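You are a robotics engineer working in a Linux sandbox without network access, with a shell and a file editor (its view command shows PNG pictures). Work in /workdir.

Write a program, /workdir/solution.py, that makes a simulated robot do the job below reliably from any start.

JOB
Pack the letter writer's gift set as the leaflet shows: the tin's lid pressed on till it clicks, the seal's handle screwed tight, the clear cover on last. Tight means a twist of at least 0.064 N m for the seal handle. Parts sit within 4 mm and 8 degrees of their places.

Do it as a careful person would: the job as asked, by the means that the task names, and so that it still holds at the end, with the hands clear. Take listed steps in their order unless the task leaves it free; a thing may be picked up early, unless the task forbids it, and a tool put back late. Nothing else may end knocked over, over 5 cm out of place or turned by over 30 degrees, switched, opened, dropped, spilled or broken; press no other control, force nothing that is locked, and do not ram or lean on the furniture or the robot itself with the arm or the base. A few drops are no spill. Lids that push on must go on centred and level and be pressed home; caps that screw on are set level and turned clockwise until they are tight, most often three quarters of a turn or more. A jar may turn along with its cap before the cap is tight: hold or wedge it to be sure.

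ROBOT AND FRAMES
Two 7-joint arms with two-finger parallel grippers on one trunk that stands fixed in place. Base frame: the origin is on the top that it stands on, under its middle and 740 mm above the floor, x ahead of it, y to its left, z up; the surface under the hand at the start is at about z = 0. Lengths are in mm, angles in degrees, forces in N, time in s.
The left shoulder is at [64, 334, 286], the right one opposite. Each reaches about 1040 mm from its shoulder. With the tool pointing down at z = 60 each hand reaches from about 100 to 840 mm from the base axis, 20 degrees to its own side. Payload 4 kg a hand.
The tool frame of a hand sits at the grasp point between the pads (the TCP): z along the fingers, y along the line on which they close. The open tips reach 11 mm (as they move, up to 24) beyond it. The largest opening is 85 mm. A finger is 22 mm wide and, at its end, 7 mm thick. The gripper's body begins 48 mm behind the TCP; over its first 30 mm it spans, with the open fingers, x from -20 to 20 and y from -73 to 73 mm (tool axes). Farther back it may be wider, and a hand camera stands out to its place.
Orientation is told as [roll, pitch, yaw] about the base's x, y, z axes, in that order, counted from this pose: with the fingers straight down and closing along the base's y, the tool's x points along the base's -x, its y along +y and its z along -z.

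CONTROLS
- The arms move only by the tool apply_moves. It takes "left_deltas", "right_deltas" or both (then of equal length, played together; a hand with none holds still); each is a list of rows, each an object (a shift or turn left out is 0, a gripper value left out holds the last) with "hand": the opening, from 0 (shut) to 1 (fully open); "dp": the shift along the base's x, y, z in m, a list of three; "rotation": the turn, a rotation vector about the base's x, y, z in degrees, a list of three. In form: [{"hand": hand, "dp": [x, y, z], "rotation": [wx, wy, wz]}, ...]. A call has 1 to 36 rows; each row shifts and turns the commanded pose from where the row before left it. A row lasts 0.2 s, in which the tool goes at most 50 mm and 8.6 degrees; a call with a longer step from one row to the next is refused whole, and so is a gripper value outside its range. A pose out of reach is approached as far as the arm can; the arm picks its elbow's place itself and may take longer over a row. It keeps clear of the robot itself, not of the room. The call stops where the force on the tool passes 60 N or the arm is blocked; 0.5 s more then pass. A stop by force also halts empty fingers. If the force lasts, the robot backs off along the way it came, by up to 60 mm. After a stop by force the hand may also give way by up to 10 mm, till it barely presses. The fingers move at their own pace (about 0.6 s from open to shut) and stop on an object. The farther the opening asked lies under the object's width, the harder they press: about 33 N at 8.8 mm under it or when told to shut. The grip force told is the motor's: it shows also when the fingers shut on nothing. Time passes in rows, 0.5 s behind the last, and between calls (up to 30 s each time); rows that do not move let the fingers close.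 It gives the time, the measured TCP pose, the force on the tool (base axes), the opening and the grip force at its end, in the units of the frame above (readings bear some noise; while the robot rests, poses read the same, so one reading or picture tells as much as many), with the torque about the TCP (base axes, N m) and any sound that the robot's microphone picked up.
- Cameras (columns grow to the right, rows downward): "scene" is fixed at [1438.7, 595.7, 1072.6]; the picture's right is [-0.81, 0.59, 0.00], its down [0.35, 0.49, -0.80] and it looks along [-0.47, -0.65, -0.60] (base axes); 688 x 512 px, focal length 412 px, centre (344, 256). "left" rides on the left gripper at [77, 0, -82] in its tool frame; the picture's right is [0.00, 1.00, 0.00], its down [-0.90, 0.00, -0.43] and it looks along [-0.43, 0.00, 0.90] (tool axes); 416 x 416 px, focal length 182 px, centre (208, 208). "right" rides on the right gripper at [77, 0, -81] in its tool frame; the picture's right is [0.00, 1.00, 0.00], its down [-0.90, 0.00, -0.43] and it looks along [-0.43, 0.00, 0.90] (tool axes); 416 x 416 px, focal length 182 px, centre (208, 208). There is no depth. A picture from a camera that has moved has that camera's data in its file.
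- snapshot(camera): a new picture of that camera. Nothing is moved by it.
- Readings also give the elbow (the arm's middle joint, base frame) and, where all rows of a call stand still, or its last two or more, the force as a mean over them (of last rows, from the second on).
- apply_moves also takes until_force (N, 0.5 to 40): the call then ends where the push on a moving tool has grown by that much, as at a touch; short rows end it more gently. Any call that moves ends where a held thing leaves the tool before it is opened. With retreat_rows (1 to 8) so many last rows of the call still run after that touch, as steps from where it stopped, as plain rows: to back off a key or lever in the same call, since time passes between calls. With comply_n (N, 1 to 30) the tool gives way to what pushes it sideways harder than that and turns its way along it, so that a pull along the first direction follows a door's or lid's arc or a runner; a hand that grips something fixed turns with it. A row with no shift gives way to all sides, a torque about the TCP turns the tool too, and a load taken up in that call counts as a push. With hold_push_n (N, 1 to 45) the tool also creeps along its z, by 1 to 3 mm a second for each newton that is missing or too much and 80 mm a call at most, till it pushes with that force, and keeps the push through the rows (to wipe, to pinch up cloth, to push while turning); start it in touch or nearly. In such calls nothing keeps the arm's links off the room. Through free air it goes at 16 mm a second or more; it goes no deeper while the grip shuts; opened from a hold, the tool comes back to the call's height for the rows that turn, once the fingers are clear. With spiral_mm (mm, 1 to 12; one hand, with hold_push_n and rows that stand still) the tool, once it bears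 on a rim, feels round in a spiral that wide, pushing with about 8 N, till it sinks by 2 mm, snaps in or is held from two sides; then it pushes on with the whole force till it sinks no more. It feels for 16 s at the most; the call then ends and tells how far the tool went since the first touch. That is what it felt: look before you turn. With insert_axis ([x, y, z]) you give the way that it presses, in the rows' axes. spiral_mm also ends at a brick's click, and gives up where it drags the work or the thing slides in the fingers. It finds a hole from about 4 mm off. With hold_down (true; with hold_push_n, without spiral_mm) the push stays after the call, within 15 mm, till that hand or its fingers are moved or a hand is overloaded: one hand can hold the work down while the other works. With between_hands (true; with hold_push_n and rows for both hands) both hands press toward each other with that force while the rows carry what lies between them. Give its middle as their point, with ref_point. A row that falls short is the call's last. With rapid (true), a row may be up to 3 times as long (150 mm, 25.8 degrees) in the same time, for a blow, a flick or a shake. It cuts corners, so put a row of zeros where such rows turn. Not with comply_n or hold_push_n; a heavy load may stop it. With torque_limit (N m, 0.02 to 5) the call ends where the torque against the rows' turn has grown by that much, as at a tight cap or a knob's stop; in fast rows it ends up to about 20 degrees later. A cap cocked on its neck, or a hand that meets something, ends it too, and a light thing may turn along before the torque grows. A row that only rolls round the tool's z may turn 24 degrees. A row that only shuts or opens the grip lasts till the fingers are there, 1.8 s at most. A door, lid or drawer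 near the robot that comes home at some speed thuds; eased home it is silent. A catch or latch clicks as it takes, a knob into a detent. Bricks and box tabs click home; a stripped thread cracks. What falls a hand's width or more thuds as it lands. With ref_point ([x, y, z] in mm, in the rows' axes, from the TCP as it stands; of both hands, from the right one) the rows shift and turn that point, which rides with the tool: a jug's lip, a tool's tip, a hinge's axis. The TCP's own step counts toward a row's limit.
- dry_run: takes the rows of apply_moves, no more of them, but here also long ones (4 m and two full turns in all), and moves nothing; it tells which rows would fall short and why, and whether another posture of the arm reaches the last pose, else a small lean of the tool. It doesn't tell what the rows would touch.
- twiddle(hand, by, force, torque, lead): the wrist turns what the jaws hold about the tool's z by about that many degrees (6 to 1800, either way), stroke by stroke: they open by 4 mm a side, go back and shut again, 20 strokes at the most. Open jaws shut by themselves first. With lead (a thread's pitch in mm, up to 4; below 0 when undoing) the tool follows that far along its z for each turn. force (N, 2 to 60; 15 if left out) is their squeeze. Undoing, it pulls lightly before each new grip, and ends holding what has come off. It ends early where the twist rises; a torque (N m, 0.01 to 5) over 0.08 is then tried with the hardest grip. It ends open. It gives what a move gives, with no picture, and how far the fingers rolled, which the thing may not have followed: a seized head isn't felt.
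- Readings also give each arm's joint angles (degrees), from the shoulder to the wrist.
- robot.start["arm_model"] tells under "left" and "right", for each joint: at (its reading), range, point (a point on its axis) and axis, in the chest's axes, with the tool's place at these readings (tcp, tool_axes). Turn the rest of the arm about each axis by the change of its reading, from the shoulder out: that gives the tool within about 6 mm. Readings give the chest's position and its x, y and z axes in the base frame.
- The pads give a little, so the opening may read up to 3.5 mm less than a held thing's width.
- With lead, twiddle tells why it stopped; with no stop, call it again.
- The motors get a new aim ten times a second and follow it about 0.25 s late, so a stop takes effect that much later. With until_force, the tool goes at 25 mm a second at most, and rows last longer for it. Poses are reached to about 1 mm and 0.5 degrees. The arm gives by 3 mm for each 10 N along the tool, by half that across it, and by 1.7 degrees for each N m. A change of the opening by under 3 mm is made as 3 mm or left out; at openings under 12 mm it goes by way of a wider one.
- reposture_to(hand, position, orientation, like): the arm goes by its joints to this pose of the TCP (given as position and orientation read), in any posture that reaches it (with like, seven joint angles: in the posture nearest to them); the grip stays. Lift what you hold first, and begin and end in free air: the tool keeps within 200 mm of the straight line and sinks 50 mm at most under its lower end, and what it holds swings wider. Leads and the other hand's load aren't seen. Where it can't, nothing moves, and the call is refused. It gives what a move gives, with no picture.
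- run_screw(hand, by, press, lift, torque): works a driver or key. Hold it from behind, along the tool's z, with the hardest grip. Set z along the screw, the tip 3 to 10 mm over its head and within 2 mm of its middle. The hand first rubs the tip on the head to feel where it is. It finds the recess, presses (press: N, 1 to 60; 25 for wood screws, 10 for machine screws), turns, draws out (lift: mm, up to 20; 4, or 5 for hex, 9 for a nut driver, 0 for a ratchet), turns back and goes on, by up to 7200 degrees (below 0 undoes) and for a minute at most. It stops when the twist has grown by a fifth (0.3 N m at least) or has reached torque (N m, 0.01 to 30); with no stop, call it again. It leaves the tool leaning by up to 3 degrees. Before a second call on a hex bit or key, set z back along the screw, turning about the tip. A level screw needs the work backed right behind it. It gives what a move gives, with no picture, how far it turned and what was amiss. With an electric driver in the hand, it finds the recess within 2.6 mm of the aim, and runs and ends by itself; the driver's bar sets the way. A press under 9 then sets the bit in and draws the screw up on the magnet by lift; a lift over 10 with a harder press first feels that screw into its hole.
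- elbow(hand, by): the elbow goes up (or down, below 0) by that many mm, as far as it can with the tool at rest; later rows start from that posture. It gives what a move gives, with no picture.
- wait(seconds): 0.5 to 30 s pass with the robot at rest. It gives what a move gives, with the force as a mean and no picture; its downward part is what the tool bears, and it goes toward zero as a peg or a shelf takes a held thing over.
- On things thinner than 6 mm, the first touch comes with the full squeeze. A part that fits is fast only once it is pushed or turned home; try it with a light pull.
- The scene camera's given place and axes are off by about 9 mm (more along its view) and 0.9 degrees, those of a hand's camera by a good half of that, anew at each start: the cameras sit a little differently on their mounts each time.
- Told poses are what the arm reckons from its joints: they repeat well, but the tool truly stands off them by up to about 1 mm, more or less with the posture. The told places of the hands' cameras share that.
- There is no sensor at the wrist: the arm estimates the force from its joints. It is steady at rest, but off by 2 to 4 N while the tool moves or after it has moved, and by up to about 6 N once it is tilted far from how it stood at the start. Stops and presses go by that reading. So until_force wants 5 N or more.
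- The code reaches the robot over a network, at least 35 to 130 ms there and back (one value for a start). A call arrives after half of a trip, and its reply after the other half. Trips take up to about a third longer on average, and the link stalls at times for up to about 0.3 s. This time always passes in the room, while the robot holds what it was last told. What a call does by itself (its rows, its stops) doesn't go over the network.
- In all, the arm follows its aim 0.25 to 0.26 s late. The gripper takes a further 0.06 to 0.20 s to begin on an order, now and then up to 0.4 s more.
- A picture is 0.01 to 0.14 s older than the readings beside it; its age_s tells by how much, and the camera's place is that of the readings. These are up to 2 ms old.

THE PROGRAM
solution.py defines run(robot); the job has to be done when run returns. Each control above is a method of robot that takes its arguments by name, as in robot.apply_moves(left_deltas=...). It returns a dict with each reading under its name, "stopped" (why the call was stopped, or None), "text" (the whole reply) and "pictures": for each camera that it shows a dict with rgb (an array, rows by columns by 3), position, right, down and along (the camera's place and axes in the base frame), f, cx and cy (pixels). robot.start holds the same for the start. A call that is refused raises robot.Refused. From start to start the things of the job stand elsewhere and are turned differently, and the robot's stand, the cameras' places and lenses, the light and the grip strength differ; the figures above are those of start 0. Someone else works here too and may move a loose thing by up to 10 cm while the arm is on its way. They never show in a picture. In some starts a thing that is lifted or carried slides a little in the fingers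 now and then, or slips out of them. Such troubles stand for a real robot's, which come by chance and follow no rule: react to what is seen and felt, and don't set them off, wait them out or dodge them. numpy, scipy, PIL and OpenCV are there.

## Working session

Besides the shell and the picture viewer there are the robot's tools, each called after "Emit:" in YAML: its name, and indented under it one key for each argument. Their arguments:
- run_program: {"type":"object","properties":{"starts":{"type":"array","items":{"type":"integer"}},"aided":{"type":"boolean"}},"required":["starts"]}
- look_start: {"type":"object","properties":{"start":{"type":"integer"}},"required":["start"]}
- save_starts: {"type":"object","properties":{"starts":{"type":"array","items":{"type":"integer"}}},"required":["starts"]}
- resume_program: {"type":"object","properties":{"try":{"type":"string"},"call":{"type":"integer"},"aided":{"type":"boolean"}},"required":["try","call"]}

Start 0 reads:
clock: 0.0
left_position: [462.9, 369.1, 259.8]
left_orientation: [0.0, 0.0, 0.1]
left_wrist_force: [0.0, 0.0, 0.0]
left_moment: [0.0, 0.0, 0.0]
left_opening: 85.2
left_gripper_force: 0.1
left_joint angles: [41.8, 25.9, 69.2, 98.4, -25.3, 73.4, -147.1]
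left_elbow: [206.9, 211.0, 662.1]
right_position: [445.9, -114.4, 290.8]
right_orientation: [0.1, 0.0, -0.1]
right_wrist_force: [0.0, 0.0, 0.0]
right_moment: [0.0, 0.0, 0.0]
right_opening: 85.2
right_gripper_force: 0.0
right_joint angles: [6.5, 22.6, -33.2, 85.2, 12.5, 75.8, 139.2]
right_elbow: [218.0, -319.0, 676.0]
chest position: [0.0, -0.1, 285.7]
chest axes: [[1.0, 0.0, 0.0], [0.0, 1.0, 0.0], [0.0, 0.0, 1.0]]
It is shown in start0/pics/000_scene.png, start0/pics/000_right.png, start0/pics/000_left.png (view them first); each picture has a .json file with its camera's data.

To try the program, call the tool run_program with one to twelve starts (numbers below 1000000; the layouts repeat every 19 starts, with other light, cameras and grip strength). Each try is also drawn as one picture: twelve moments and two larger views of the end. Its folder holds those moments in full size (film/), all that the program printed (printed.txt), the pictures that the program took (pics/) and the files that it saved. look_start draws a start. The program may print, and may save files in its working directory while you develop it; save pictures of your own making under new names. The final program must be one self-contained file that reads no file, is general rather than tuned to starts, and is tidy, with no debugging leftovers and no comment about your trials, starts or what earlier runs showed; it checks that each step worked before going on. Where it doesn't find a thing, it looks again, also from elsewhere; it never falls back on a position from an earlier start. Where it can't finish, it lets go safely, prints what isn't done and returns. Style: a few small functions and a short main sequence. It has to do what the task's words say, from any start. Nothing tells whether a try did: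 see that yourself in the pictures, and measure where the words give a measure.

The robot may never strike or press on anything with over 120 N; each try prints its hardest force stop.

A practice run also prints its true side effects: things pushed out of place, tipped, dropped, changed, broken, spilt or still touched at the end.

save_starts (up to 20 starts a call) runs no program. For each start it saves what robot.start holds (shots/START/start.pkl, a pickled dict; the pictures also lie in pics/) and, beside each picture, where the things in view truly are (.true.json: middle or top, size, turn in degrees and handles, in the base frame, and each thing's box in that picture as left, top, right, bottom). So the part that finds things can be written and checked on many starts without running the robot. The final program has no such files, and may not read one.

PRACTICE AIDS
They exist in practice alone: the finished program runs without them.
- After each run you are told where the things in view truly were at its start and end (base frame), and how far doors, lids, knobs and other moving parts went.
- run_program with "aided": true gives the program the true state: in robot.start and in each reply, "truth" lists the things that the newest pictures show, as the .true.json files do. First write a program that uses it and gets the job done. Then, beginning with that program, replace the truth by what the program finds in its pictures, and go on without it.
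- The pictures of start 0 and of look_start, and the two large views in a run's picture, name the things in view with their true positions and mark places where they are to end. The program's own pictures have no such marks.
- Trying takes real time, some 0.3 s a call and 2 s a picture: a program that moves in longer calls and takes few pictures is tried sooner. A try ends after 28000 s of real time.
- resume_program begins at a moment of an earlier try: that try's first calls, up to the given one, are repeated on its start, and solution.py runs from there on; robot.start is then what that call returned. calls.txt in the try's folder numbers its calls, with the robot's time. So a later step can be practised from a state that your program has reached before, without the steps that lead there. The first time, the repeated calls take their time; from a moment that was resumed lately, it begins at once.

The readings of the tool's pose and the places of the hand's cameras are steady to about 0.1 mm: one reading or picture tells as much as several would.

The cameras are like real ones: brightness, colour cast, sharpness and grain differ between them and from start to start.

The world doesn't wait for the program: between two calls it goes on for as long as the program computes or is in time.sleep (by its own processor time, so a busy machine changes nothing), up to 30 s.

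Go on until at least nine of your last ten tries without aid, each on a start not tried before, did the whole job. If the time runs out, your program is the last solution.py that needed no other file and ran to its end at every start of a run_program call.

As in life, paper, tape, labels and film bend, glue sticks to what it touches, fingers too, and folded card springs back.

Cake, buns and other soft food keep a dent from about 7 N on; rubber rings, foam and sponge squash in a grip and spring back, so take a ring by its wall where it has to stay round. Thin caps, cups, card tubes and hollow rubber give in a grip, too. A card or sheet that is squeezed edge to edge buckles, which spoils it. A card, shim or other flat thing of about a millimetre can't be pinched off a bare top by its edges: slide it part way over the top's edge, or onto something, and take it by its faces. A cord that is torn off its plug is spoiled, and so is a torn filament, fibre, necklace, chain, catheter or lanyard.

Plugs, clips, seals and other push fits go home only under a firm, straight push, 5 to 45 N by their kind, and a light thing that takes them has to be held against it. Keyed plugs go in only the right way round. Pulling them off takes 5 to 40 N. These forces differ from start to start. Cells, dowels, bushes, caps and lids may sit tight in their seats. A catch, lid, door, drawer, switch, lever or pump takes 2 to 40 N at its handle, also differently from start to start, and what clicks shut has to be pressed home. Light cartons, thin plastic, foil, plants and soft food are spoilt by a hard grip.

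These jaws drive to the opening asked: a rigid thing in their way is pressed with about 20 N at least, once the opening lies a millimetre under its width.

```bash
cd /workdir; ls -laR . | head -50; cat start0/pics/*.json; nproc; free -g; python3 -V
```

```text
.:
total 16
drwxr-xr-x  4 agent agent 4096 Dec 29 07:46 .
drwxr-xr-x 22 root  root  4096 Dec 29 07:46 ..
drwxr-xr-x  2 agent agent 4096 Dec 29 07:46 pics
drwxr-xr-x  3 agent agent 4096 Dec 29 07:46 start0

./pics:
total 8
drwxr-xr-x 2 agent agent 4096 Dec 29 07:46 .
drwxr-xr-x 4 agent agent 4096 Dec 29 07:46 ..

./start0:
total 12
drwxr-xr-x 3 agent agent 4096 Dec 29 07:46 .
drwxr-xr-x 4 agent agent 4096 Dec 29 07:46 ..
drwxr-xr-x 2 agent agent 4096 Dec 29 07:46 pics

./start0/pics:
total 1044
drwxr-xr-x 2 agent agent   4096 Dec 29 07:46 .
drwxr-xr-x 3 agent agent   4096 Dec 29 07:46 ..
-rw-r--r-- 1 agent agent    192 Jan  1  1970 000_left.json
-rw-r--r-- 1 agent agent 245448 Jan  1  1970 000_left.png
-rw-r--r-- 1 agent agent    191 Jan  1  1970 000_right.json
-rw-r--r-- 1 agent agent 245584 Jan  1  1970 000_right.png
-rw-r--r-- 1 agent agent    194 Jan  1  1970 000_scene.json
-rw-r--r-- 1 agent agent 554733 Jan  1  1970 000_scene.png
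{"position": [386.6, 369.7, 340.7], "right": [-0.0012, 1.0, -0.0017], "down": [0.9028, 0.0018, 0.4302], "along": [0.4302, -0.001, -0.9028], "f": 182.1, "cx": 208.0, "cy": 208.0, "age_s": 0.03}{"position": [369.2, -113.6, 372.4], "right": [0.0024, 1.0, 0.0001], "down": [0.9023, -0.0022, 0.431], "along": [0.431, -0.0009, -0.9023], "f": 182.1, "cx": 208.0, "cy": 208.0, "age_s": 0.05}{"position": [1438.7, 595.7, 1072.6], "right": [-0.81, 0.5864, 0.0], "down": [0.3533, 0.488, -0.7982], "along": [-0.4681, -0.6465, -0.6024], "f": 411.5, "cx": 344.0, "cy": 256.0, "age_s": 0.062}2
               total        used        free      shared  buff/cache   available
Mem:               3           0           3           0           0           3
Swap:              0           0           0
Python 3.13.15
```

View /workdir/start0/pics/000_scene.png

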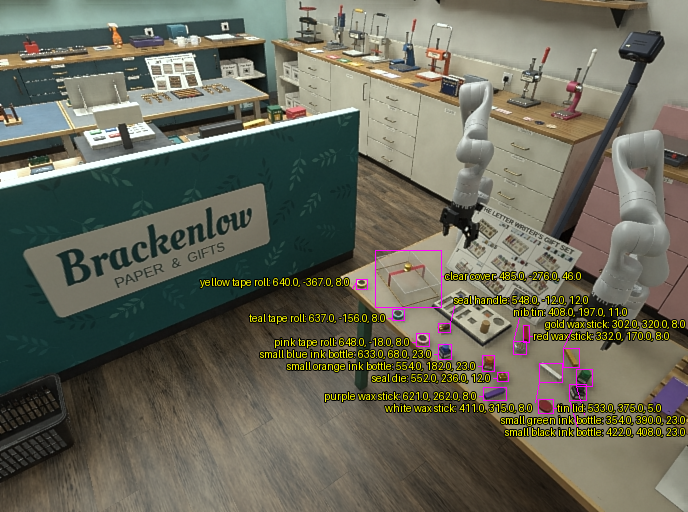

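View /workdir/start0/pics/000_right.png

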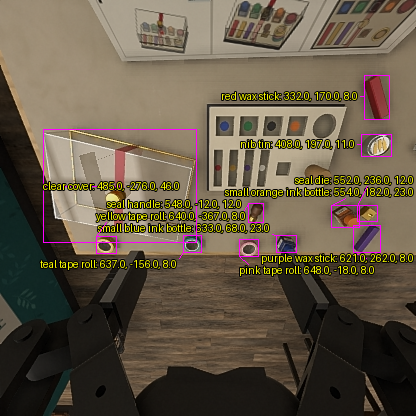

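View /workdir/start0/pics/000_left.png

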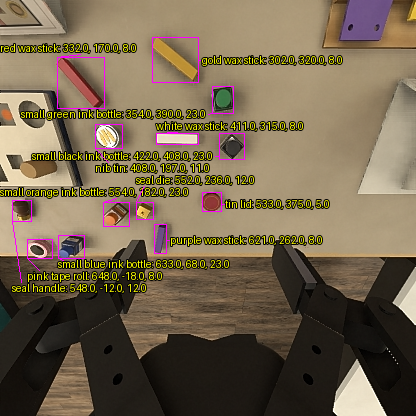

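Emit:
save_starts:
  starts: [0,1,2,3,4,5,6,7,8,9,10,11,12,13,14,15,16,17,18]

```text
shots/0: start.pkl, pics/000_scene.true.json, pics/000_right.true.json, pics/000_left.true.json
shots/1: start.pkl, pics/000_scene.true.json, pics/000_right.true.json, pics/000_left.true.json
shots/2: start.pkl, pics/000_scene.true.json, pics/000_right.true.json, pics/000_left.true.json
shots/3: start.pkl, pics/000_scene.true.json, pics/000_right.true.json, pics/000_left.true.json
shots/4: start.pkl, pics/000_scene.true.json, pics/000_right.true.json, pics/000_left.true.json
shots/5: start.pkl, pics/000_scene.true.json, pics/000_right.true.json, pics/000_left.true.json
shots/6: start.pkl, pics/000_scene.true.json, pics/000_right.true.json, pics/000_left.true.json
shots/7: start.pkl, pics/000_scene.true.json, pics/000_right.true.json, pics/000_left.true.json
shots/8: start.pkl, pics/000_scene.true.json, pics/000_right.true.json, pics/000_left.true.json
shots/9: start.pkl, pics/000_scene.true.json, pics/000_right.true.json, pics/000_left.true.json
shots/10: start.pkl, pics/000_scene.true.json, pics/000_right.true.json, pics/000_left.true.json
shots/11: start.pkl, pics/000_scene.true.json, pics/000_right.true.json, pics/000_left.true.json
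shots/12: start.pkl, pics/000_scene.true.json, pics/000_right.true.json, pics/000_left.true.json
shots/13: start.pkl, pics/000_scene.true.json, pics/000_right.true.json, pics/000_left.true.json
shots/14: start.pkl, pics/000_scene.true.json, pics/000_right.true.json, pics/000_left.true.json
shots/15: start.pkl, pics/000_scene.true.json, pics/000_right.true.json, pics/000_left.true.json
shots/16: start.pkl, pics/000_scene.true.json, pics/000_right.true.json, pics/000_left.true.json
shots/17: start.pkl, pics/000_scene.true.json, pics/000_right.true.json, pics/000_left.true.json
shots/18: start.pkl, pics/000_scene.true.json, pics/000_right.true.json, pics/000_left.true.json
```

```bash
cd /workdir; ls -R shots/0; cat shots/0/pics/000_scene.true.json; echo; cat shots/0/pics/000_right.true.json; python3 -c "
import pickle
d=pickle.load(open('shots/0/start.pkl','rb'))
for k,v in d.items():
    if k!='pictures': print(k,repr(v))
print({k:{a:(b.shape if a=='rgb' else b) for a,b in v.items()} for k,v in d['pictures'].items()})
"; pip list 2>/dev/null
```

```text
shots/0:
pics
start.pkl

shots/0/pics:
000_left.json
000_left.png
000_left.true.json
000_right.json
000_right.png
000_right.true.json
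000_scene.json
000_scene.png
000_scene.true.json
{"time_s": 0.0, "things": [{"name": "small blue ink bottle", "centre": [633.0, 68.0, 23.0], "size": [30.0, 30.0, 46.0], "yaw": -15.0, "tilt": 0, "foot_top_z": [0.0, 46.0], "box": [438, 344, 451, 359]}, {"name": "small green ink bottle", "centre": [354.0, 390.0, 23.0], "size": [30.0, 30.0, 46.0], "yaw": 98.0, "tilt": 0, "foot_top_z": [0.0, 46.0], "box": [576, 369, 592, 386]}, {"name": "small black ink bottle", "centre": [422.0, 408.0, 23.0], "size": [30.0, 30.0, 46.0], "yaw": -40.0, "tilt": 0, "foot_top_z": [0.0, 46.0], "box": [569, 384, 586, 400]}, {"name": "small orange ink bottle", "centre": [554.0, 182.0, 23.0], "size": [30.0, 30.0, 46.0], "yaw": -139.0, "tilt": 0, "foot_top_z": [0.0, 46.0], "box": [482, 355, 494, 371]}, {"name": "red wax stick", "centre": [332.0, 170.0, 8.0], "size": [15.0, 70.0, 15.0], "yaw": -54.0, "tilt": 0, "foot_top_z": [0.0, 15.0], "box": [523, 325, 529, 342]}, {"name": "gold wax stick", "centre": [302.0, 320.0, 8.0], "size": [15.0, 70.0, 15.0], "yaw": 145.0, "tilt": 0, "foot_top_z": [0.0, 15.0], "box": [563, 348, 579, 367]}, {"name": "purple wax stick", "centre": [621.0, 262.0, 8.0], "size": [15.0, 70.0, 15.0], "yaw": 76.0, "tilt": 0, "foot_top_z": [0.0, 15.0], "box": [483, 387, 506, 400]}, {"name": "white wax stick", "centre": [411.0, 315.0, 8.0], "size": [15.0, 70.0, 15.0], "yaw": 179.0, "tilt": 0, "foot_top_z": [0.0, 15.0], "box": [539, 363, 562, 382]}, {"name": "teal tape roll", "centre": [637.0, -156.0, 8.0], "size": [42.0, 42.0, 15.0], "yaw": 34.0, "tilt": 0, "foot_top_z": [0.0, 15.0], "box": [392, 309, 404, 320]}, {"name": "pink tape roll", "centre": [648.0, -18.0, 8.0], "size": [42.0, 42.0, 15.0], "yaw": 13.0, "tilt": 0, "foot_top_z": [0.0, 15.0], "box": [416, 333, 429, 346]}, {"name": "yellow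 tape roll", "centre": [640.0, -367.0, 8.0], "size": [42.0, 42.0, 15.0], "yaw": -36.0, "tilt": 0, "foot_top_z": [0.0, 15.0], "box": [356, 279, 367, 289]}, {"name": "nib tin", "centre": [408.0, 197.0, 11.0], "size": [38.0, 38.0, 22.0], "yaw": 114.0, "tilt": 0, "foot_top_z": [0.0, 22.0], "box": [513, 341, 526, 354]}, {"name": "seal die", "centre": [552.0, 236.0, 12.0], "size": [24.0, 24.0, 24.0], "yaw": 58.0, "tilt": 0, "foot_top_z": [0.0, 24.0], "box": [497, 372, 508, 381]}, {"name": "clear cover", "centre": [485.0, -276.0, 46.0], "size": [238.0, 158.0, 91.0], "yaw": 77.0, "tilt": 0, "foot_top_z": [0.0, 91.0], "box": [375, 250, 441, 307]}, {"name": "tin lid", "centre": [533.0, 375.0, 5.0], "size": [40.0, 40.0, 10.0], "yaw": -115.0, "tilt": 0, "foot_top_z": [0.0, 10.0], "box": [538, 399, 553, 413]}, {"name": "seal handle", "centre": [548.0, -12.0, 12.0], "size": [24.0, 24.0, 41.0], "yaw": -15.0, "tilt": 84, "foot_top_z": [-2.0, 26.0], "box": [438, 323, 450, 332]}]}
{"time_s": 0.0, "things": [{"name": "small blue ink bottle", "centre": [633.0, 68.0, 23.0], "size": [30.0, 30.0, 46.0], "yaw": -15.0, "tilt": 0, "foot_top_z": [0.0, 46.0], "box": [276, 235, 296, 252]}, {"name": "small green ink bottle", "centre": [354.0, 390.0, 23.0], "size": [30.0, 30.0, 46.0], "yaw": 98.0, "tilt": 0, "foot_top_z": [0.0, 46.0]}, {"name": "small black ink bottle", "centre": [422.0, 408.0, 23.0], "size": [30.0, 30.0, 46.0], "yaw": -40.0, "tilt": 0, "foot_top_z": [0.0, 46.0]}, {"name": "small orange ink bottle", "centre": [554.0, 182.0, 23.0], "size": [30.0, 30.0, 46.0], "yaw": -139.0, "tilt": 0, "foot_top_z": [0.0, 46.0], "box": [331, 205, 359, 227]}, {"name": "red wax stick", "centre": [332.0, 170.0, 8.0], "size": [15.0, 70.0, 15.0], "yaw": -54.0, "tilt": 0, "foot_top_z": [0.0, 15.0], "box": [364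, 75, 389, 119]}, {"name": "gold wax stick", "centre": [302.0, 320.0, 8.0], "size": [15.0, 70.0, 15.0], "yaw": 145.0, "tilt": 0, "foot_top_z": [0.0, 15.0]}, {"name": "purple wax stick", "centre": [621.0, 262.0, 8.0], "size": [15.0, 70.0, 15.0], "yaw": 76.0, "tilt": 0, "foot_top_z": [0.0, 15.0], "box": [353, 225, 380, 252]}, {"name": "white wax stick", "centre": [411.0, 315.0, 8.0], "size": [15.0, 70.0, 15.0], "yaw": 179.0, "tilt": 0, "foot_top_z": [0.0, 15.0]}, {"name": "teal tape roll", "centre": [637.0, -156.0, 8.0], "size": [42.0, 42.0, 15.0], "yaw": 34.0, "tilt": 0, "foot_top_z": [0.0, 15.0], "box": [183, 235, 201, 252]}, {"name": "pink tape roll", "centre": [648.0, -18.0, 8.0], "size": [42.0, 42.0, 15.0], "yaw": 13.0, "tilt": 0, "foot_top_z": [0.0, 15.0], "box": [239, 239, 258, 256]}, {"name": "yellow tape roll", "centre": [640.0, -367.0, 8.0], "size": [42.0, 42.0, 15.0], "yaw": -36.0, "tilt": 0, "foot_top_z": [0.0, 15.0], "box": [96, 236, 116, 253]}, {"name": "nib tin", "centre": [408.0, 197.0, 11.0], "size": [38.0, 38.0, 22.0], "yaw": 114.0, "tilt": 0, "foot_top_z": [0.0, 22.0], "box": [361, 134, 391, 156]}, {"name": "seal die", "centre": [552.0, 236.0, 12.0], "size": [24.0, 24.0, 24.0], "yaw": 58.0, "tilt": 0, "foot_top_z": [0.0, 24.0], "box": [357, 205, 377, 221]}, {"name": "clear cover", "centre": [485.0, -276.0, 46.0], "size": [238.0, 158.0, 91.0], "yaw": 77.0, "tilt": 0, "foot_top_z": [0.0, 91.0], "box": [43, 129, 196, 242]}, {"name": "tin lid", "centre": [533.0, 375.0, 5.0], "size": [40.0, 40.0, 10.0], "yaw": -115.0, "tilt": 0, "foot_top_z": [0.0, 10.0]}, {"name": "seal handle", "centre": [548.0, -12.0, 12.0], "size": [24.0, 24.0, 41.0], "yaw": -15.0, "tilt": 84, "foot_top_z": [-2.0, 26.0], "box": [248, 203, 263, 222]}]}stopped None
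text 'clock: 0.0\nleft_position: [462.9, 369.1, 259.8]\nleft_orientation: [0.0, 0.0, 0.1]\nleft_wrist_force: [0.0, 0.0, 0.0]\nleft_moment: [0.0, 0.0, 0.0]\nleft_opening: 85.2\nleft_gripper_force: 0.1\nleft_joint angles: [41.8, 25.9, 69.2, 98.4, -25.3, 73.4, -147.1]\nleft_elbow: [206.9, 211.0, 662.1]\nright_position: [445.9, -114.4, 290.8]\nright_orientation: [0.1, 0.0, -0.1]\nright_wrist_force: [0.0, 0.0, 0.0]\nright_moment: [0.0, 0.0, 0.0]\nright_opening: 85.2\nright_gripper_force: 0.0\nright_joint angles: [6.5, 22.6, -33.2, 85.2, 12.5, 75.8, 139.2]\nright_elbow: [218.0, -319.0, 676.0]\nchest position: [0.0, -0.1, 285.7]\nchest axes: [[1.0, 0.0, 0.0], [0.0, 1.0, 0.0], [0.0, 0.0, 1.0]]'
clock 0.0
left_position [462.9, 369.1, 259.8]
left_orientation [0.0, 0.0, 0.1]
left_wrist_force [0.0, 0.0, 0.0]
left_moment [0.0, 0.0, 0.0]
left_opening 85.2
left_gripper_force 0.1
left_joint angles [41.8, 25.9, 69.2, 98.4, -25.3, 73.4, -147.1]
left_elbow [206.9, 211.0, 662.1]
right_position [445.9, -114.4, 290.8]
right_orientation [0.1, 0.0, -0.1]
right_wrist_force [0.0, 0.0, 0.0]
right_moment [0.0, 0.0, 0.0]
right_opening 85.2
right_gripper_force 0.0
right_joint angles [6.5, 22.6, -33.2, 85.2, 12.5, 75.8, 139.2]
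right_elbow [218.0, -319.0, 676.0]
chest position [0.0, -0.1, 285.7]
chest axes [[1.0, 0.0, 0.0], [0.0, 1.0, 0.0], [0.0, 0.0, 1.0]]
arm_model {'left': {'at': [41.79, 25.91, 69.2, 98.41, -25.26, 73.45, -147.08], 'range': [[-175.0, 175.0], [-126.0, 126.0], [-175.0, 175.0], [2.0, 145.0], [-175.0, 175.0], [-117.0, 117.0], [-175.0, 175.0]], 'point': [[60.0, 330.0, -128.3], [63.6, 334.0, 0.0], [136.4, 277.5, 189.3], [207.4, 211.0, 375.9], [377.5, 314.4, 313.9], [462.8, 369.5, 283.7], [462.9, 369.3, 116.2]], 'axis': [[0.0, 0.0, -1.0], [0.6664, 0.7456, 0.0], [0.3259, -0.2912, 0.8995], [-0.3904, 0.825, 0.4086], [0.8041, 0.5216, -0.2851], [-0.5444, 0.8389, -0.0005], [0.0001, -0.0005, -1.0]], 'slides': [False, False, False, False, False, False, False], 'tcp': [462.9, 369.2, -25.8], 'tool_axes': [[-1.0, -0.001, -0.0001], [-0.001, 1.0, -0.0005], [0.0001, -0.0005, -1.0]]}, 'right': {'at': [6.45, 22.59, -33.16, 85.22, 12.49, 75.82, 139.21], 'range': [[-175.0, 175.0], [-126.0, 126.0], [-175.0, 175.0], [2.0, 145.0], [-175.0, 175.0], [-117.0, 117.0], [-175.0, 175.0]], 'point': [[60.0, -330.0, -128.3], [60.6, -335.3, 0.0], [141.6, -332.6, 194.3], [218.1, -318.6, 389.8], [367.7, -181.9, 340.4], [445.6, -114.9, 314.6], [445.6, -114.5, 147.2]], 'axis': [[0.0, 0.0, 1.0], [-0.1124, 0.9937, 0.0], [-0.3817, -0.0432, -0.9233], [-0.5959, 0.7751, 0.2101], [-0.7359, -0.6318, 0.2436], [-0.6513, 0.7588, 0.0004], [-0.0008, -0.0013, 1.0]], 'slides': [False, False, False, False, False, False, False], 'tcp': [445.7, -114.3, 5.1], 'tool_axes': [[-1.0, 0.0025, -0.0008], [0.0025, 1.0, 0.0013], [0.0008, 0.0013, -1.0]]}}
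{'scene': {'position': array([1438.7,  595.7, 1072.6]), 'right': array([-0.81  ,  0.5864,  0.    ]), 'down': array([ 0.3533,  0.488 , -0.7982]), 'along': array([-0.4681, -0.6465, -0.6024]), 'f': 411.5, 'cx': 344.0, 'cy': 256.0, 'age_s': 0.062, 'rgb': (512, 688, 3)}, 'right': {'position': array([ 369.2, -113.6,  372.4]), 'right': array([2.4e-03, 1.0e+00, 1.0e-04]), 'down': array([ 0.9023, -0.0022,  0.431 ]), 'along': array([ 4.310e-01, -9.000e-04, -9.023e-01]), 'f': 182.1, 'cx': 208.0, 'cy': 208.0, 'age_s': 0.05, 'rgb': (416, 416, 3)}, 'left': {'position': array([386.6, 369.7, 340.7]), 'right': array([-0.0012,  1.    , -0.0017]), 'down': array([0.9028, 0.0018, 0.4302]), 'along': array([ 0.4302, -0.001 , -0.9028]), 'f': 182.1, 'cx': 208.0, 'cy': 208.0, 'age_s': 0.03, 'rgb': (416, 416, 3)}}
```

```bash
cd /workdir; python3 -c "
import pickle, numpy as np, cv2
from PIL import Image
for s in [0]:
    d=pickle.load(open(f'shots/{s}/start.pkl','rb'))
    for k in ['left','right']:
        Image.fromarray(d['pictures'][k]['rgb']).resize((1248,1248),Image.LANCZOS).save(f'/tmp/{k}.png')
    Image.fromarray(d['pictures']['scene']['rgb'][180:460,330:688]).resize((358*4,280*4),Image.LANCZOS).save(f'/tmp/scene.png')
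"; python3 -m pip list 2>/dev/null; python3 -c "import cv2, scipy, numpy; print(cv2.__version__, scipy.__version__, numpy.__version__)"; python3 -c "import torch" ; python3 -c "import sklearn"; python3 -c "import matplotlib"; which gcc g++ cc
```

```text
4.12.0 1.16.1 2.3.5Traceback (most recent call last):
  File "<string>", line 1, in <module>
    import torch
ModuleNotFoundError: No module named 'torch'
Traceback (most recent call last):
  File "<string>", line 1, in <module>
    import sklearn
ModuleNotFoundError: No module named 'sklearn'
Traceback (most recent call last):
  File "<string>", line 1, in <module>
    import matplotlib
ModuleNotFoundError: No module named 'matplotlib'
which: no gcc in (/usr/local/sbin:/usr/local/bin:/usr/sbin:/usr/bin:/sbin:/bin)
which: no g++ in (/usr/local/sbin:/usr/local/bin:/usr/sbin:/usr/bin:/sbin:/bin)
which: no cc in (/usr/local/sbin:/usr/local/bin:/usr/sbin:/usr/bin:/sbin:/bin)
```

View /tmp/right.png

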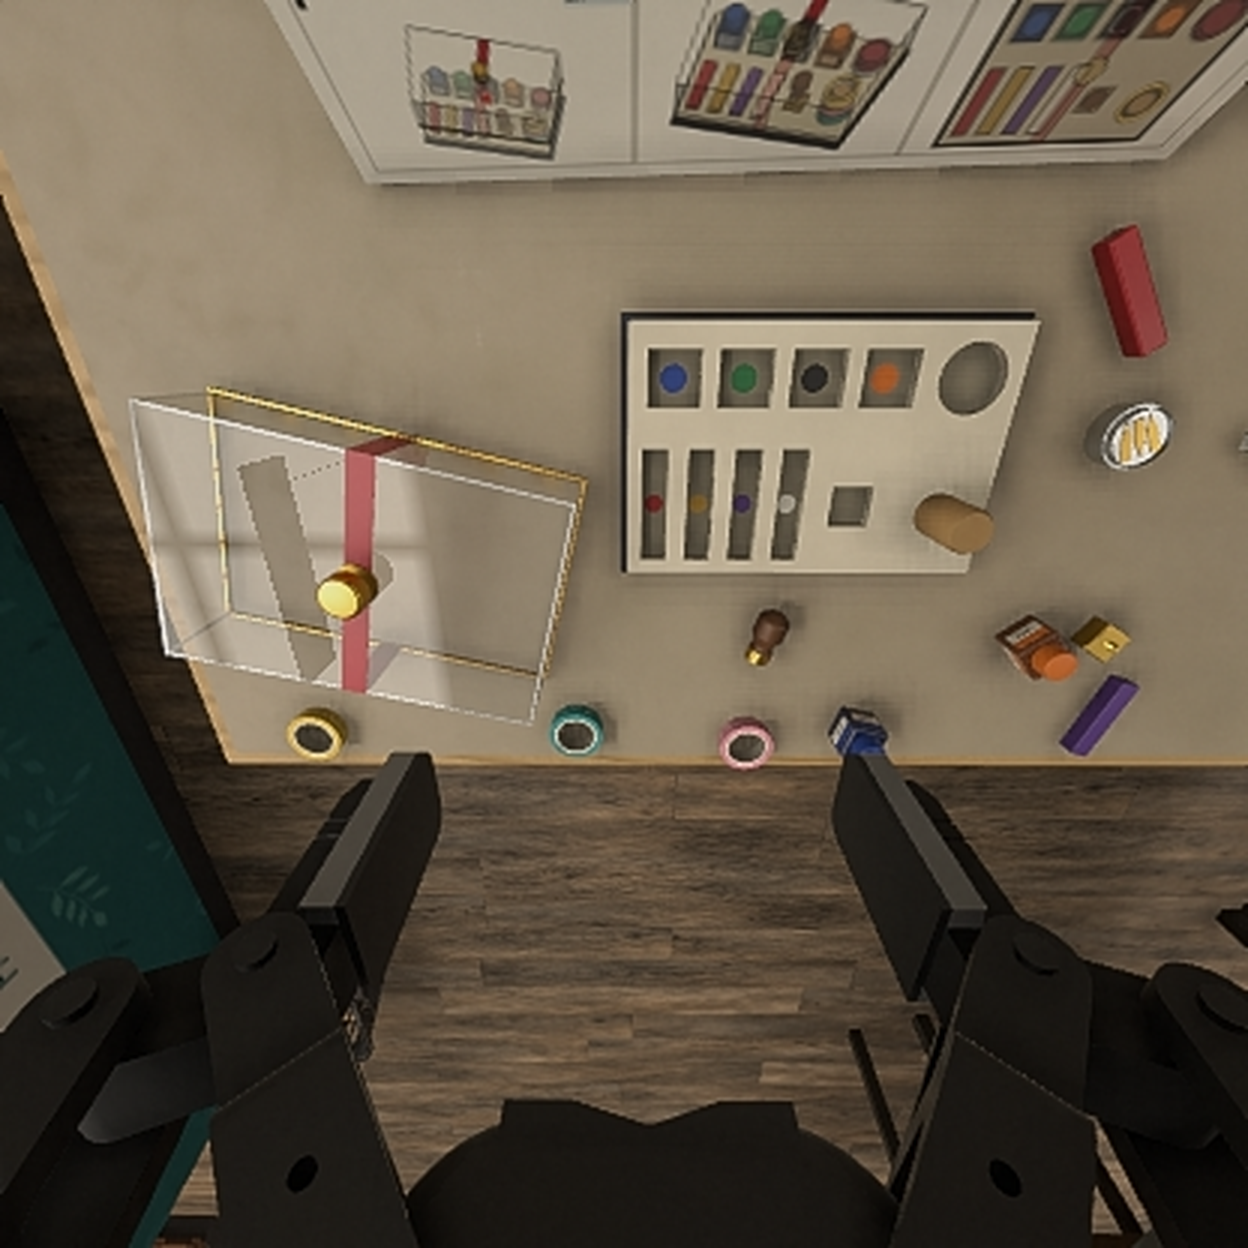

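View /tmp/left.png

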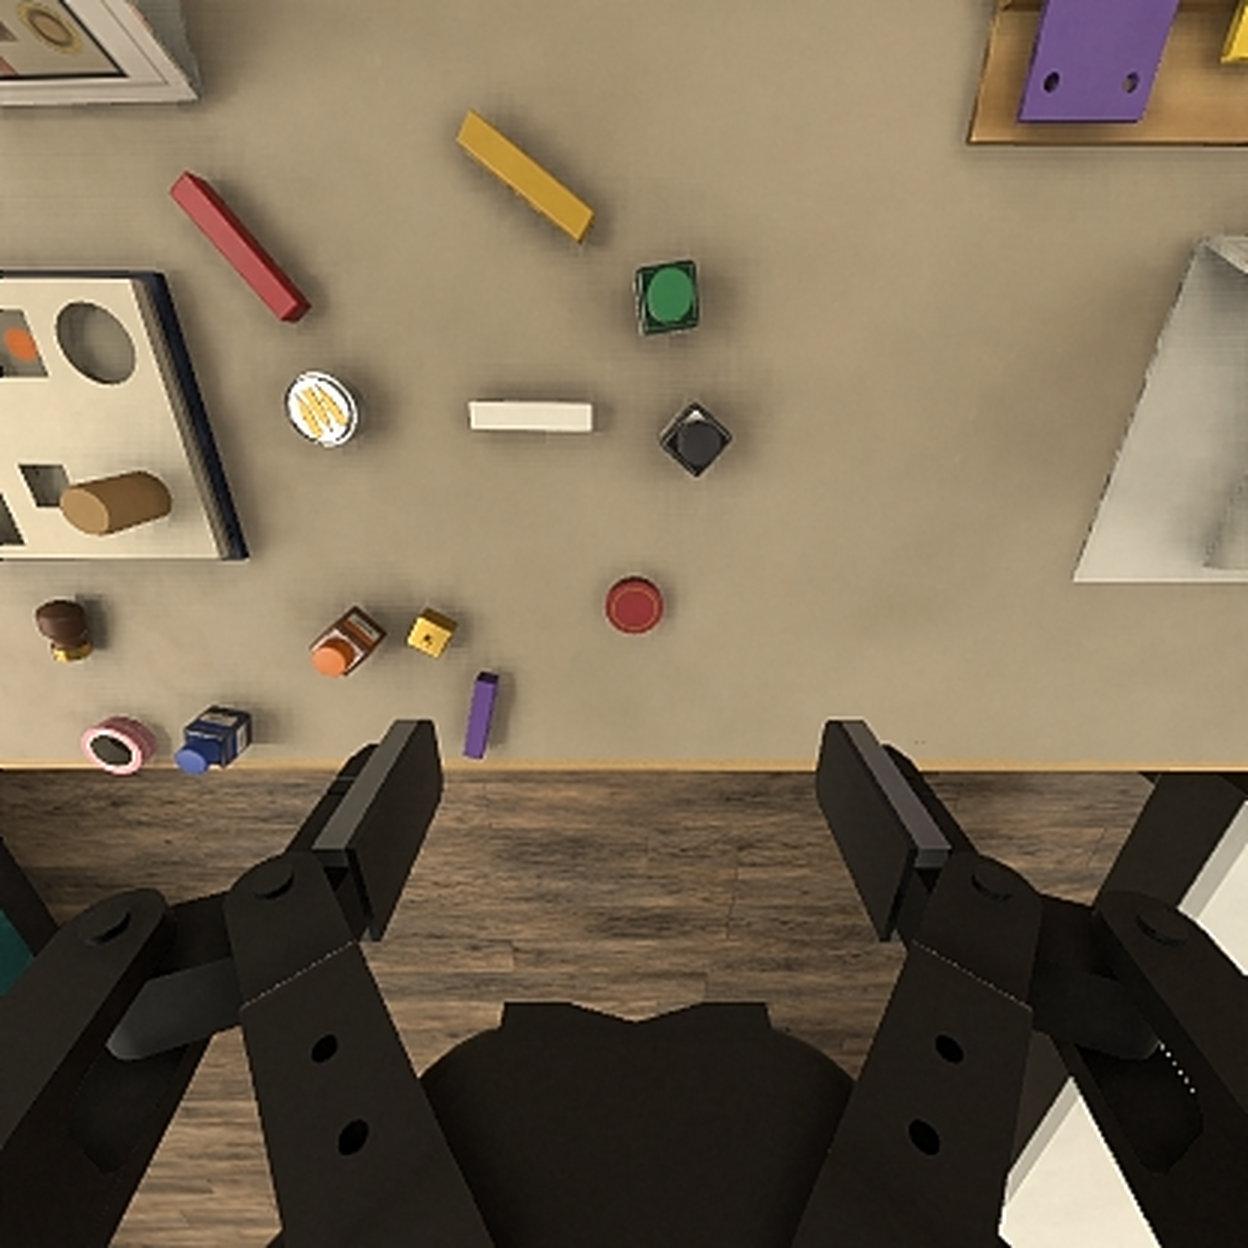

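View /tmp/scene.png

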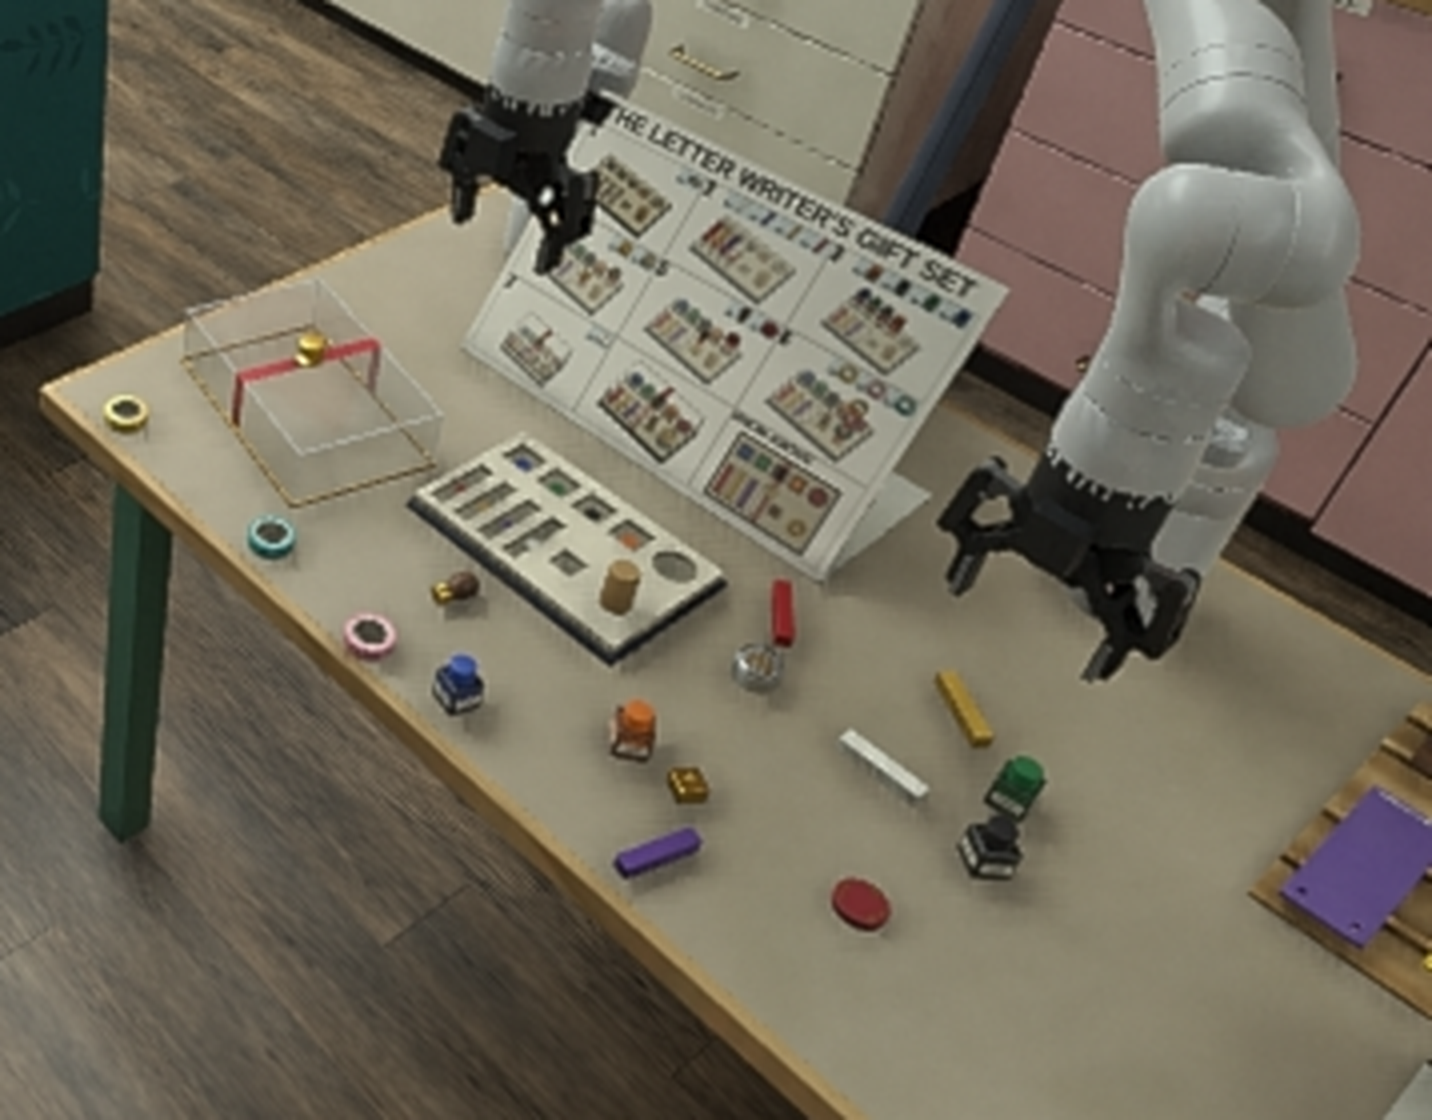

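```bash
cd /workdir; python3 -c "
import pickle, numpy as np, cv2
from PIL import Image
def sheet(ss,name):
    rows=[]
    for s in ss:
        d=pickle.load(open(f'shots/{s}/start.pkl','rb'))
        p=d['pictures']
        sc=cv2.resize(p['scene']['rgb'],(559,416),interpolation=cv2.INTER_AREA)
        r=np.hstack([sc,p['right']['rgb'],p['left']['rgb']]).copy()
        cv2.putText(r,str(s),(5,25),0,0.9,(255,255,0),2)
        rows.append(r)
    Image.fromarray(np.vstack(rows)).save(name)
sheet([1,2,3],'/tmp/a.png');sheet([4,5,6],'/tmp/b.png');sheet([7,8,9],'/tmp/c.png')
import json
for s in range(19):
    d=pickle.load(open(f'shots/{s}/start.pkl','rb'))
    t=json.load(open(f'shots/{s}/pics/000_scene.true.json'))['things']
    print(s,d['left_position'],d['right_position'],d['left_orientation'],d['chest position'],len(t), d['pictures']['scene']['position'], d['pictures']['left']['f'],d['pictures']['right']['f'])
    print('   ',[(x['name'].replace('small ','').replace(' ink','').replace(' wax',''),int(x['centre'][0]),int(x['centre'][1])) for x in t])
"
```

```text
0 [462.9, 369.1, 259.8] [445.9, -114.4, 290.8] [0.0, 0.0, 0.1] [0.0, -0.1, 285.7] 16 [1438.7  595.7 1072.6] 182.1 182.1
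    [('blue bottle', 633, 68), ('green bottle', 354, 390), ('black bottle', 422, 408), ('orange bottle', 554, 182), ('red stick', 332, 170), ('gold stick', 302, 320), ('purple stick', 621, 262), ('white stick', 411, 315), ('teal tape roll', 637, -156), ('pink tape roll', 648, -18), ('yellow tape roll', 640, -367), ('nib tin', 408, 197), ('seal die', 552, 236), ('clear cover', 485, -276), ('tin lid', 533, 375), ('seal handle', 548, -12)]
1 [468.6, 276.2, 337.9] [448.3, -103.4, 264.5] [-0.1, -0.1, 0.0] [-0.1, 0.1, 285.8] 16 [1370.4  877.9 1473. ] 182.1 182.1
    [('blue bottle', 429, 232), ('green bottle', 482, 367), ('black bottle', 381, 295), ('orange bottle', 378, 241), ('red stick', 319, 439), ('gold stick', 553, 359), ('purple stick', 529, 165), ('white stick', 362, 161), ('teal tape roll', 591, -299), ('pink tape roll', 567, 16), ('yellow tape roll', 477, -187), ('nib tin', 613, 399), ('seal die', 603, 80), ('clear cover', 382, -328), ('tin lid', 422, 385), ('seal handle', 583, -71)]
2 [419.6, 189.2, 291.3] [482.6, -250.4, 267.8] [0.0, 0.0, 0.1] [-0.1, -0.1, 285.8] 16 [1005.  1101.4 1073.9] 182.1 182.1
    [('blue bottle', 131, -45), ('green bottle', 197, -12), ('black bottle', 271, 183), ('orange bottle', 252, -50), ('red stick', 479, 15), ('gold stick', 215, 77), ('purple stick', 125, 136), ('white stick', 454, 128), ('teal tape roll', 682, -75), ('pink tape roll', 535, -37), ('yellow tape roll', 598, -97), ('nib tin', 375, 81), ('seal die', 316, -28), ('clear cover', 674, -312), ('tin lid', 300, 132), ('seal handle', 607, -4)]
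3 [507.2, 368.7, 250.2] [443.8, -122.7, 290.5] [0.0, 0.0, 0.0] [0.1, 0.0, 285.7] 16 [905.8 913.9 497.7] 182.1 182.1
    [('blue bottle', 487, 256), ('green bottle', 217, 279), ('black bottle', 396, 214), ('orange bottle', 253, 353), ('red stick', 383, 294), ('gold stick', 469, 149), ('purple stick', 635, 147), ('white stick', 634, 261), ('teal tape roll', 590, -312), ('pink tape roll', 551, -201), ('yellow tape roll', 558, -395), ('nib tin', 554, -84), ('seal die', 433, 72), ('clear cover', 366, -398), ('tin lid', 601, -16), ('seal handle', 519, 78)]
4 [436.4, 145.4, 309.5] [496.9, -219.7, 281.2] [0.0, 0.0, 0.0] [-0.2, -0.1, 285.8] 16 [ 875.4 1642.7  595.8] 182.1 182.1
    [('blue bottle', 271, 164), ('green bottle', 92, 9), ('black bottle', 262, -73), ('orange bottle', 62, 89), ('red stick', 366, 71), ('gold stick', 421, 195), ('purple stick', 173, 54), ('white stick', 333, 134), ('teal tape roll', 631, -60), ('pink tape roll', 507, -13), ('yellow tape roll', 677, -174), ('nib tin', 323, 12), ('seal die', 767, -275), ('clear cover', 631, -336), ('tin lid', 440, 95), ('seal handle', 540, 70)]
5 [472.7, 411.7, 288.8] [456.8, -49.9, 267.5] [0.0, 0.0, 0.0] [0.0, -0.0, 285.9] 16 [1757.7 1561.3  722.6] 182.1 182.1
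    [('blue bottle', 353, 498), ('green bottle', 265, 367), ('black bottle', 401, 169), ('orange bottle', 543, 417), ('red stick', 296, 255), ('gold stick', 495, 292), ('purple stick', 541, 144), ('white stick', 597, 37), ('teal tape roll', 604, -283), ('pink tape roll', 542, -84), ('yellow tape roll', 630, -397), ('nib tin', 529, 218), ('seal die', 454, 231), ('clear cover', 446, -293), ('tin lid', 446, 361), ('seal handle', 623, -118)]
6 [427.0, 170.7, 336.8] [418.1, -191.5, 344.1] [0.0, -0.1, 0.0] [-0.2, 0.1, 285.8] 16 [263.7 956.  835.4] 182.1 182.1
    [('blue bottle', 319, -19), ('green bottle', 85, 163), ('black bottle', 175, 44), ('orange bottle', 187, 135), ('red stick', 423, 190), ('gold stick', 323, 255), ('purple stick', 386, 120), ('white stick', 571, 46), ('teal tape roll', 802, -242), ('pink tape roll', 532, -45), ('yellow tape roll', 744, -125), ('nib tin', 466, 72), ('seal die', 670, -172), ('clear cover', 640, -329), ('tin lid', 365, 57), ('seal handle', 576, -90)]
7 [423.8, 179.4, 260.8] [422.9, -180.5, 311.8] [0.0, -0.1, 0.0] [-0.1, 0.0, 285.9] 16 [ 781.2 1207.4  869. ] 182.1 182.1
    [('blue bottle', 273, 87), ('green bottle', 342, 71), ('black bottle', 278, -59), ('orange bottle', 301, 18), ('red stick', 132, 0), ('gold stick', 243, 136), ('purple stick', 313, 271), ('white stick', 112, 215), ('teal tape roll', 767, -217), ('pink tape roll', 542, 54), ('yellow tape roll', 516, -26), ('nib tin', 164, 99), ('seal die', 470, 18), ('clear cover', 648, -306), ('tin lid', 442, 99), ('seal handle', 677, -82)]
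8 [475.1, 583.0, 249.6] [375.1, -34.8, 283.8] [0.0, 0.0, 0.0] [0.0, -0.0, 285.8] 16 [1208.6  688.6 1248.2] 182.1 182.1
    [('blue bottle', 407, 290), ('green bottle', 394, 180), ('black bottle', 302, 214), ('orange bottle', 367, 364), ('red stick', 439, 389), ('gold stick', 273, 312), ('purple stick', 313, 459), ('white stick', 384, 229), ('teal tape roll', 540, -281), ('pink tape roll', 438, -215), ('yellow tape roll', 612, -381), ('nib tin', 636, 34), ('seal die', 497, 177), ('clear cover', 374, -353), ('tin lid', 534, 248), ('seal handle', 610, 184)]
9 [366.5, 85.7, 341.9] [408.8, -211.2, 339.7] [0.0, 0.0, 0.0] [-0.1, 0.0, 285.8] 16 [ 829.4 1253.1 1307.9] 182.1 182.1
    [('blue bottle', 220, 163), ('green bottle', 306, 87), ('black bottle', 152, 80), ('orange bottle', 67, -84), ('red stick', 367, 123), ('gold stick', 271, 46), ('purple stick', 187, 7), ('white stick', 556, 0), ('teal tape roll', 684, -133), ('pink tape roll', 645, -55), ('yellow tape roll', 796, -226), ('nib tin', 478, 86), ('seal die', 607, -134), ('clear cover', 670, -347), ('tin lid', 395, 205), ('seal handle', 299, -43)]
10 [464.3, 282.8, 268.6] [446.4, -110.4, 250.0] [0.0, 0.0, 0.0] [0.0, 0.0, 285.7] 16 [1395.9  501.1 1277.9] 182.1 182.1
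    [('blue bottle', 455, 204), ('green bottle', 344, 160), ('black bottle', 342, 416), ('orange bottle', 508, 313), ('red stick', 607, 402), ('gold stick', 586, 166), ('purple stick', 629, 90), ('white stick', 549, -44), ('teal tape roll', 570, -196), ('pink tape roll', 566, -335), ('yellow tape roll', 526, -418), ('nib tin', 354, 239), ('seal die', 573, 39), ('clear cover', 379, -307), ('tin lid', 492, 392), ('seal handle', 360, 322)]
11 [411.7, 204.7, 280.7] [425.0, -176.3, 334.4] [-0.2, 0.1, 0.4] [0.0, -0.1, 285.8] 16 [ 555.3  939.9 1107.2] 182.1 182.1
    [('blue bottle', 106, 47), ('green bottle', 488, 1), ('black bottle', 518, 85), ('orange bottle', 251, 28), ('red stick', 445, 138), ('gold stick', 329, 166), ('purple stick', 156, 196), ('white stick', 381, 216), ('teal tape roll', 837, -299), ('pink tape roll', 719, -229), ('yellow tape roll', 684, -135), ('nib tin', 453, 48), ('seal die', 540, 24), ('clear cover', 657, -351), ('tin lid', 265, 234), ('seal handle', 618, 12)]
12 [498.2, 302.6, 268.5] [430.8, -161.2, 270.8] [0.0, -0.2, 0.0] [-0.1, -0.2, 285.7] 16 [1933.5 1172.9 1142.6] 182.1 182.1
    [('blue bottle', 416, 235), ('green bottle', 376, 142), ('black bottle', 596, 145), ('orange bottle', 521, 332), ('red stick', 620, -4), ('gold stick', 432, 330), ('purple stick', 384, 326), ('white stick', 553, -106), ('teal tape roll', 547, -335), ('pink tape roll', 588, -264), ('yellow tape roll', 640, -342), ('nib tin', 475, 247), ('seal die', 579, -183), ('clear cover', 367, -388), ('tin lid', 549, 53), ('seal handle', 463, 96)]
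13 [438.4, 320.6, 255.0] [454.0, -72.2, 270.5] [0.0, 0.0, 0.0] [0.1, 0.0, 285.8] 16 [ 992.8 1269.1  832. ] 182.1 182.1
    [('blue bottle', 564, 245), ('green bottle', 225, 251), ('black bottle', 336, 179), ('orange bottle', 396, 334), ('red stick', 647, 170), ('gold stick', 503, 164), ('purple stick', 585, 372), ('white stick', 396, 419), ('teal tape roll', 625, -85), ('pink tape roll', 631, -187), ('yellow tape roll', 570, -297), ('nib tin', 439, 233), ('seal die', 572, 127), ('clear cover', 416, -288), ('tin lid', 315, 446), ('seal handle', 347, 279)]
14 [427.6, 167.7, 342.5] [497.2, -219.7, 264.8] [0.0, 0.0, 0.0] [-0.1, -0.0, 285.8] 16 [1342.2  428.7 1450.6] 182.1 182.1
    [('blue bottle', 544, 226), ('green bottle', 608, 345), ('black bottle', 596, 124), ('orange bottle', 430, 235), ('red stick', 446, 322), ('gold stick', 295, 271), ('purple stick', 578, -68), ('white stick', 628, 235), ('teal tape roll', 638, -255), ('pink tape roll', 494, -172), ('yellow tape roll', 620, -132), ('nib tin', 373, 491), ('seal die', 535, 46), ('clear cover', 361, -335), ('tin lid', 522, 348), ('seal handle', 398, -186)]
15 [441.9, 316.8, 307.6] [451.2, -85.6, 286.6] [0.0, -0.1, 0.1] [0.1, -0.1, 285.6] 16 [1451.4  898.3 1193.8] 182.1 182.1
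    [('blue bottle', 596, 223), ('green bottle', 473, 182), ('black bottle', 423, 239), ('orange bottle', 176, 307), ('red stick', 473, 296), ('gold stick', 609, 291), ('purple stick', 287, 74), ('white stick', 436, 400), ('teal tape roll', 552, -353), ('pink tape roll', 610, -153), ('yellow tape roll', 595, -271), ('nib tin', 575, -20), ('seal die', 548, -139), ('clear cover', 389, -311), ('tin lid', 606, 66), ('seal handle', 581, 138)]
16 [419.2, 188.3, 293.7] [443.9, -119.7, 335.4] [0.0, 0.0, 0.0] [-0.2, -0.0, 285.8] 16 [ 133.  1361.5  614. ] 182.1 182.1
    [('blue bottle', 166, -99), ('green bottle', 308, -40), ('black bottle', 183, -16), ('orange bottle', 308, 229), ('red stick', 300, 47), ('gold stick', 114, 197), ('purple stick', 403, 89), ('white stick', 483, 27), ('teal tape roll', 735, -194), ('pink tape roll', 625, -46), ('yellow tape roll', 638, -180), ('nib tin', 209, 110), ('seal die', 574, 45), ('clear cover', 611, -327), ('tin lid', 348, 176), ('seal handle', 481, 128)]
17 [406.0, 216.1, 349.9] [431.8, -159.2, 266.6] [0.0, -0.2, 0.0] [-0.2, 0.0, 285.8] 16 [1584.2  726.1 1464.9] 182.1 182.1
    [('blue bottle', 408, 213), ('green bottle', 409, 457), ('black bottle', 334, 334), ('orange bottle', 287, 260), ('red stick', 452, 274), ('gold stick', 620, 111), ('purple stick', 594, 353), ('white stick', 238, 378), ('teal tape roll', 617, -72), ('pink tape roll', 659, -298), ('yellow tape roll', 564, -405), ('nib tin', 554, 213), ('seal die', 565, -296), ('clear cover', 388, -310), ('tin lid', 452, 363), ('seal handle', 537, -38)]
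18 [437.7, 407.7, 251.9] [375.8, -13.9, 263.9] [0.0, -0.2, 0.0] [-0.0, -0.1, 285.9] 16 [1170.8  842.9 1538.5] 182.1 182.1
    [('blue bottle', 547, 233), ('green bottle', 275, 341), ('black bottle', 530, 398), ('orange bottle', 600, 215), ('red stick', 349, 205), ('gold stick', 460, 478), ('purple stick', 403, 356), ('white stick', 577, 320), ('teal tape roll', 579, -242), ('pink tape roll', 553, -6), ('yellow tape roll', 633, -370), ('nib tin', 485, 311), ('seal die', 542, 173), ('clear cover', 427, -281), ('tin lid', 602, 60), ('seal handle', 618, 133)]
```

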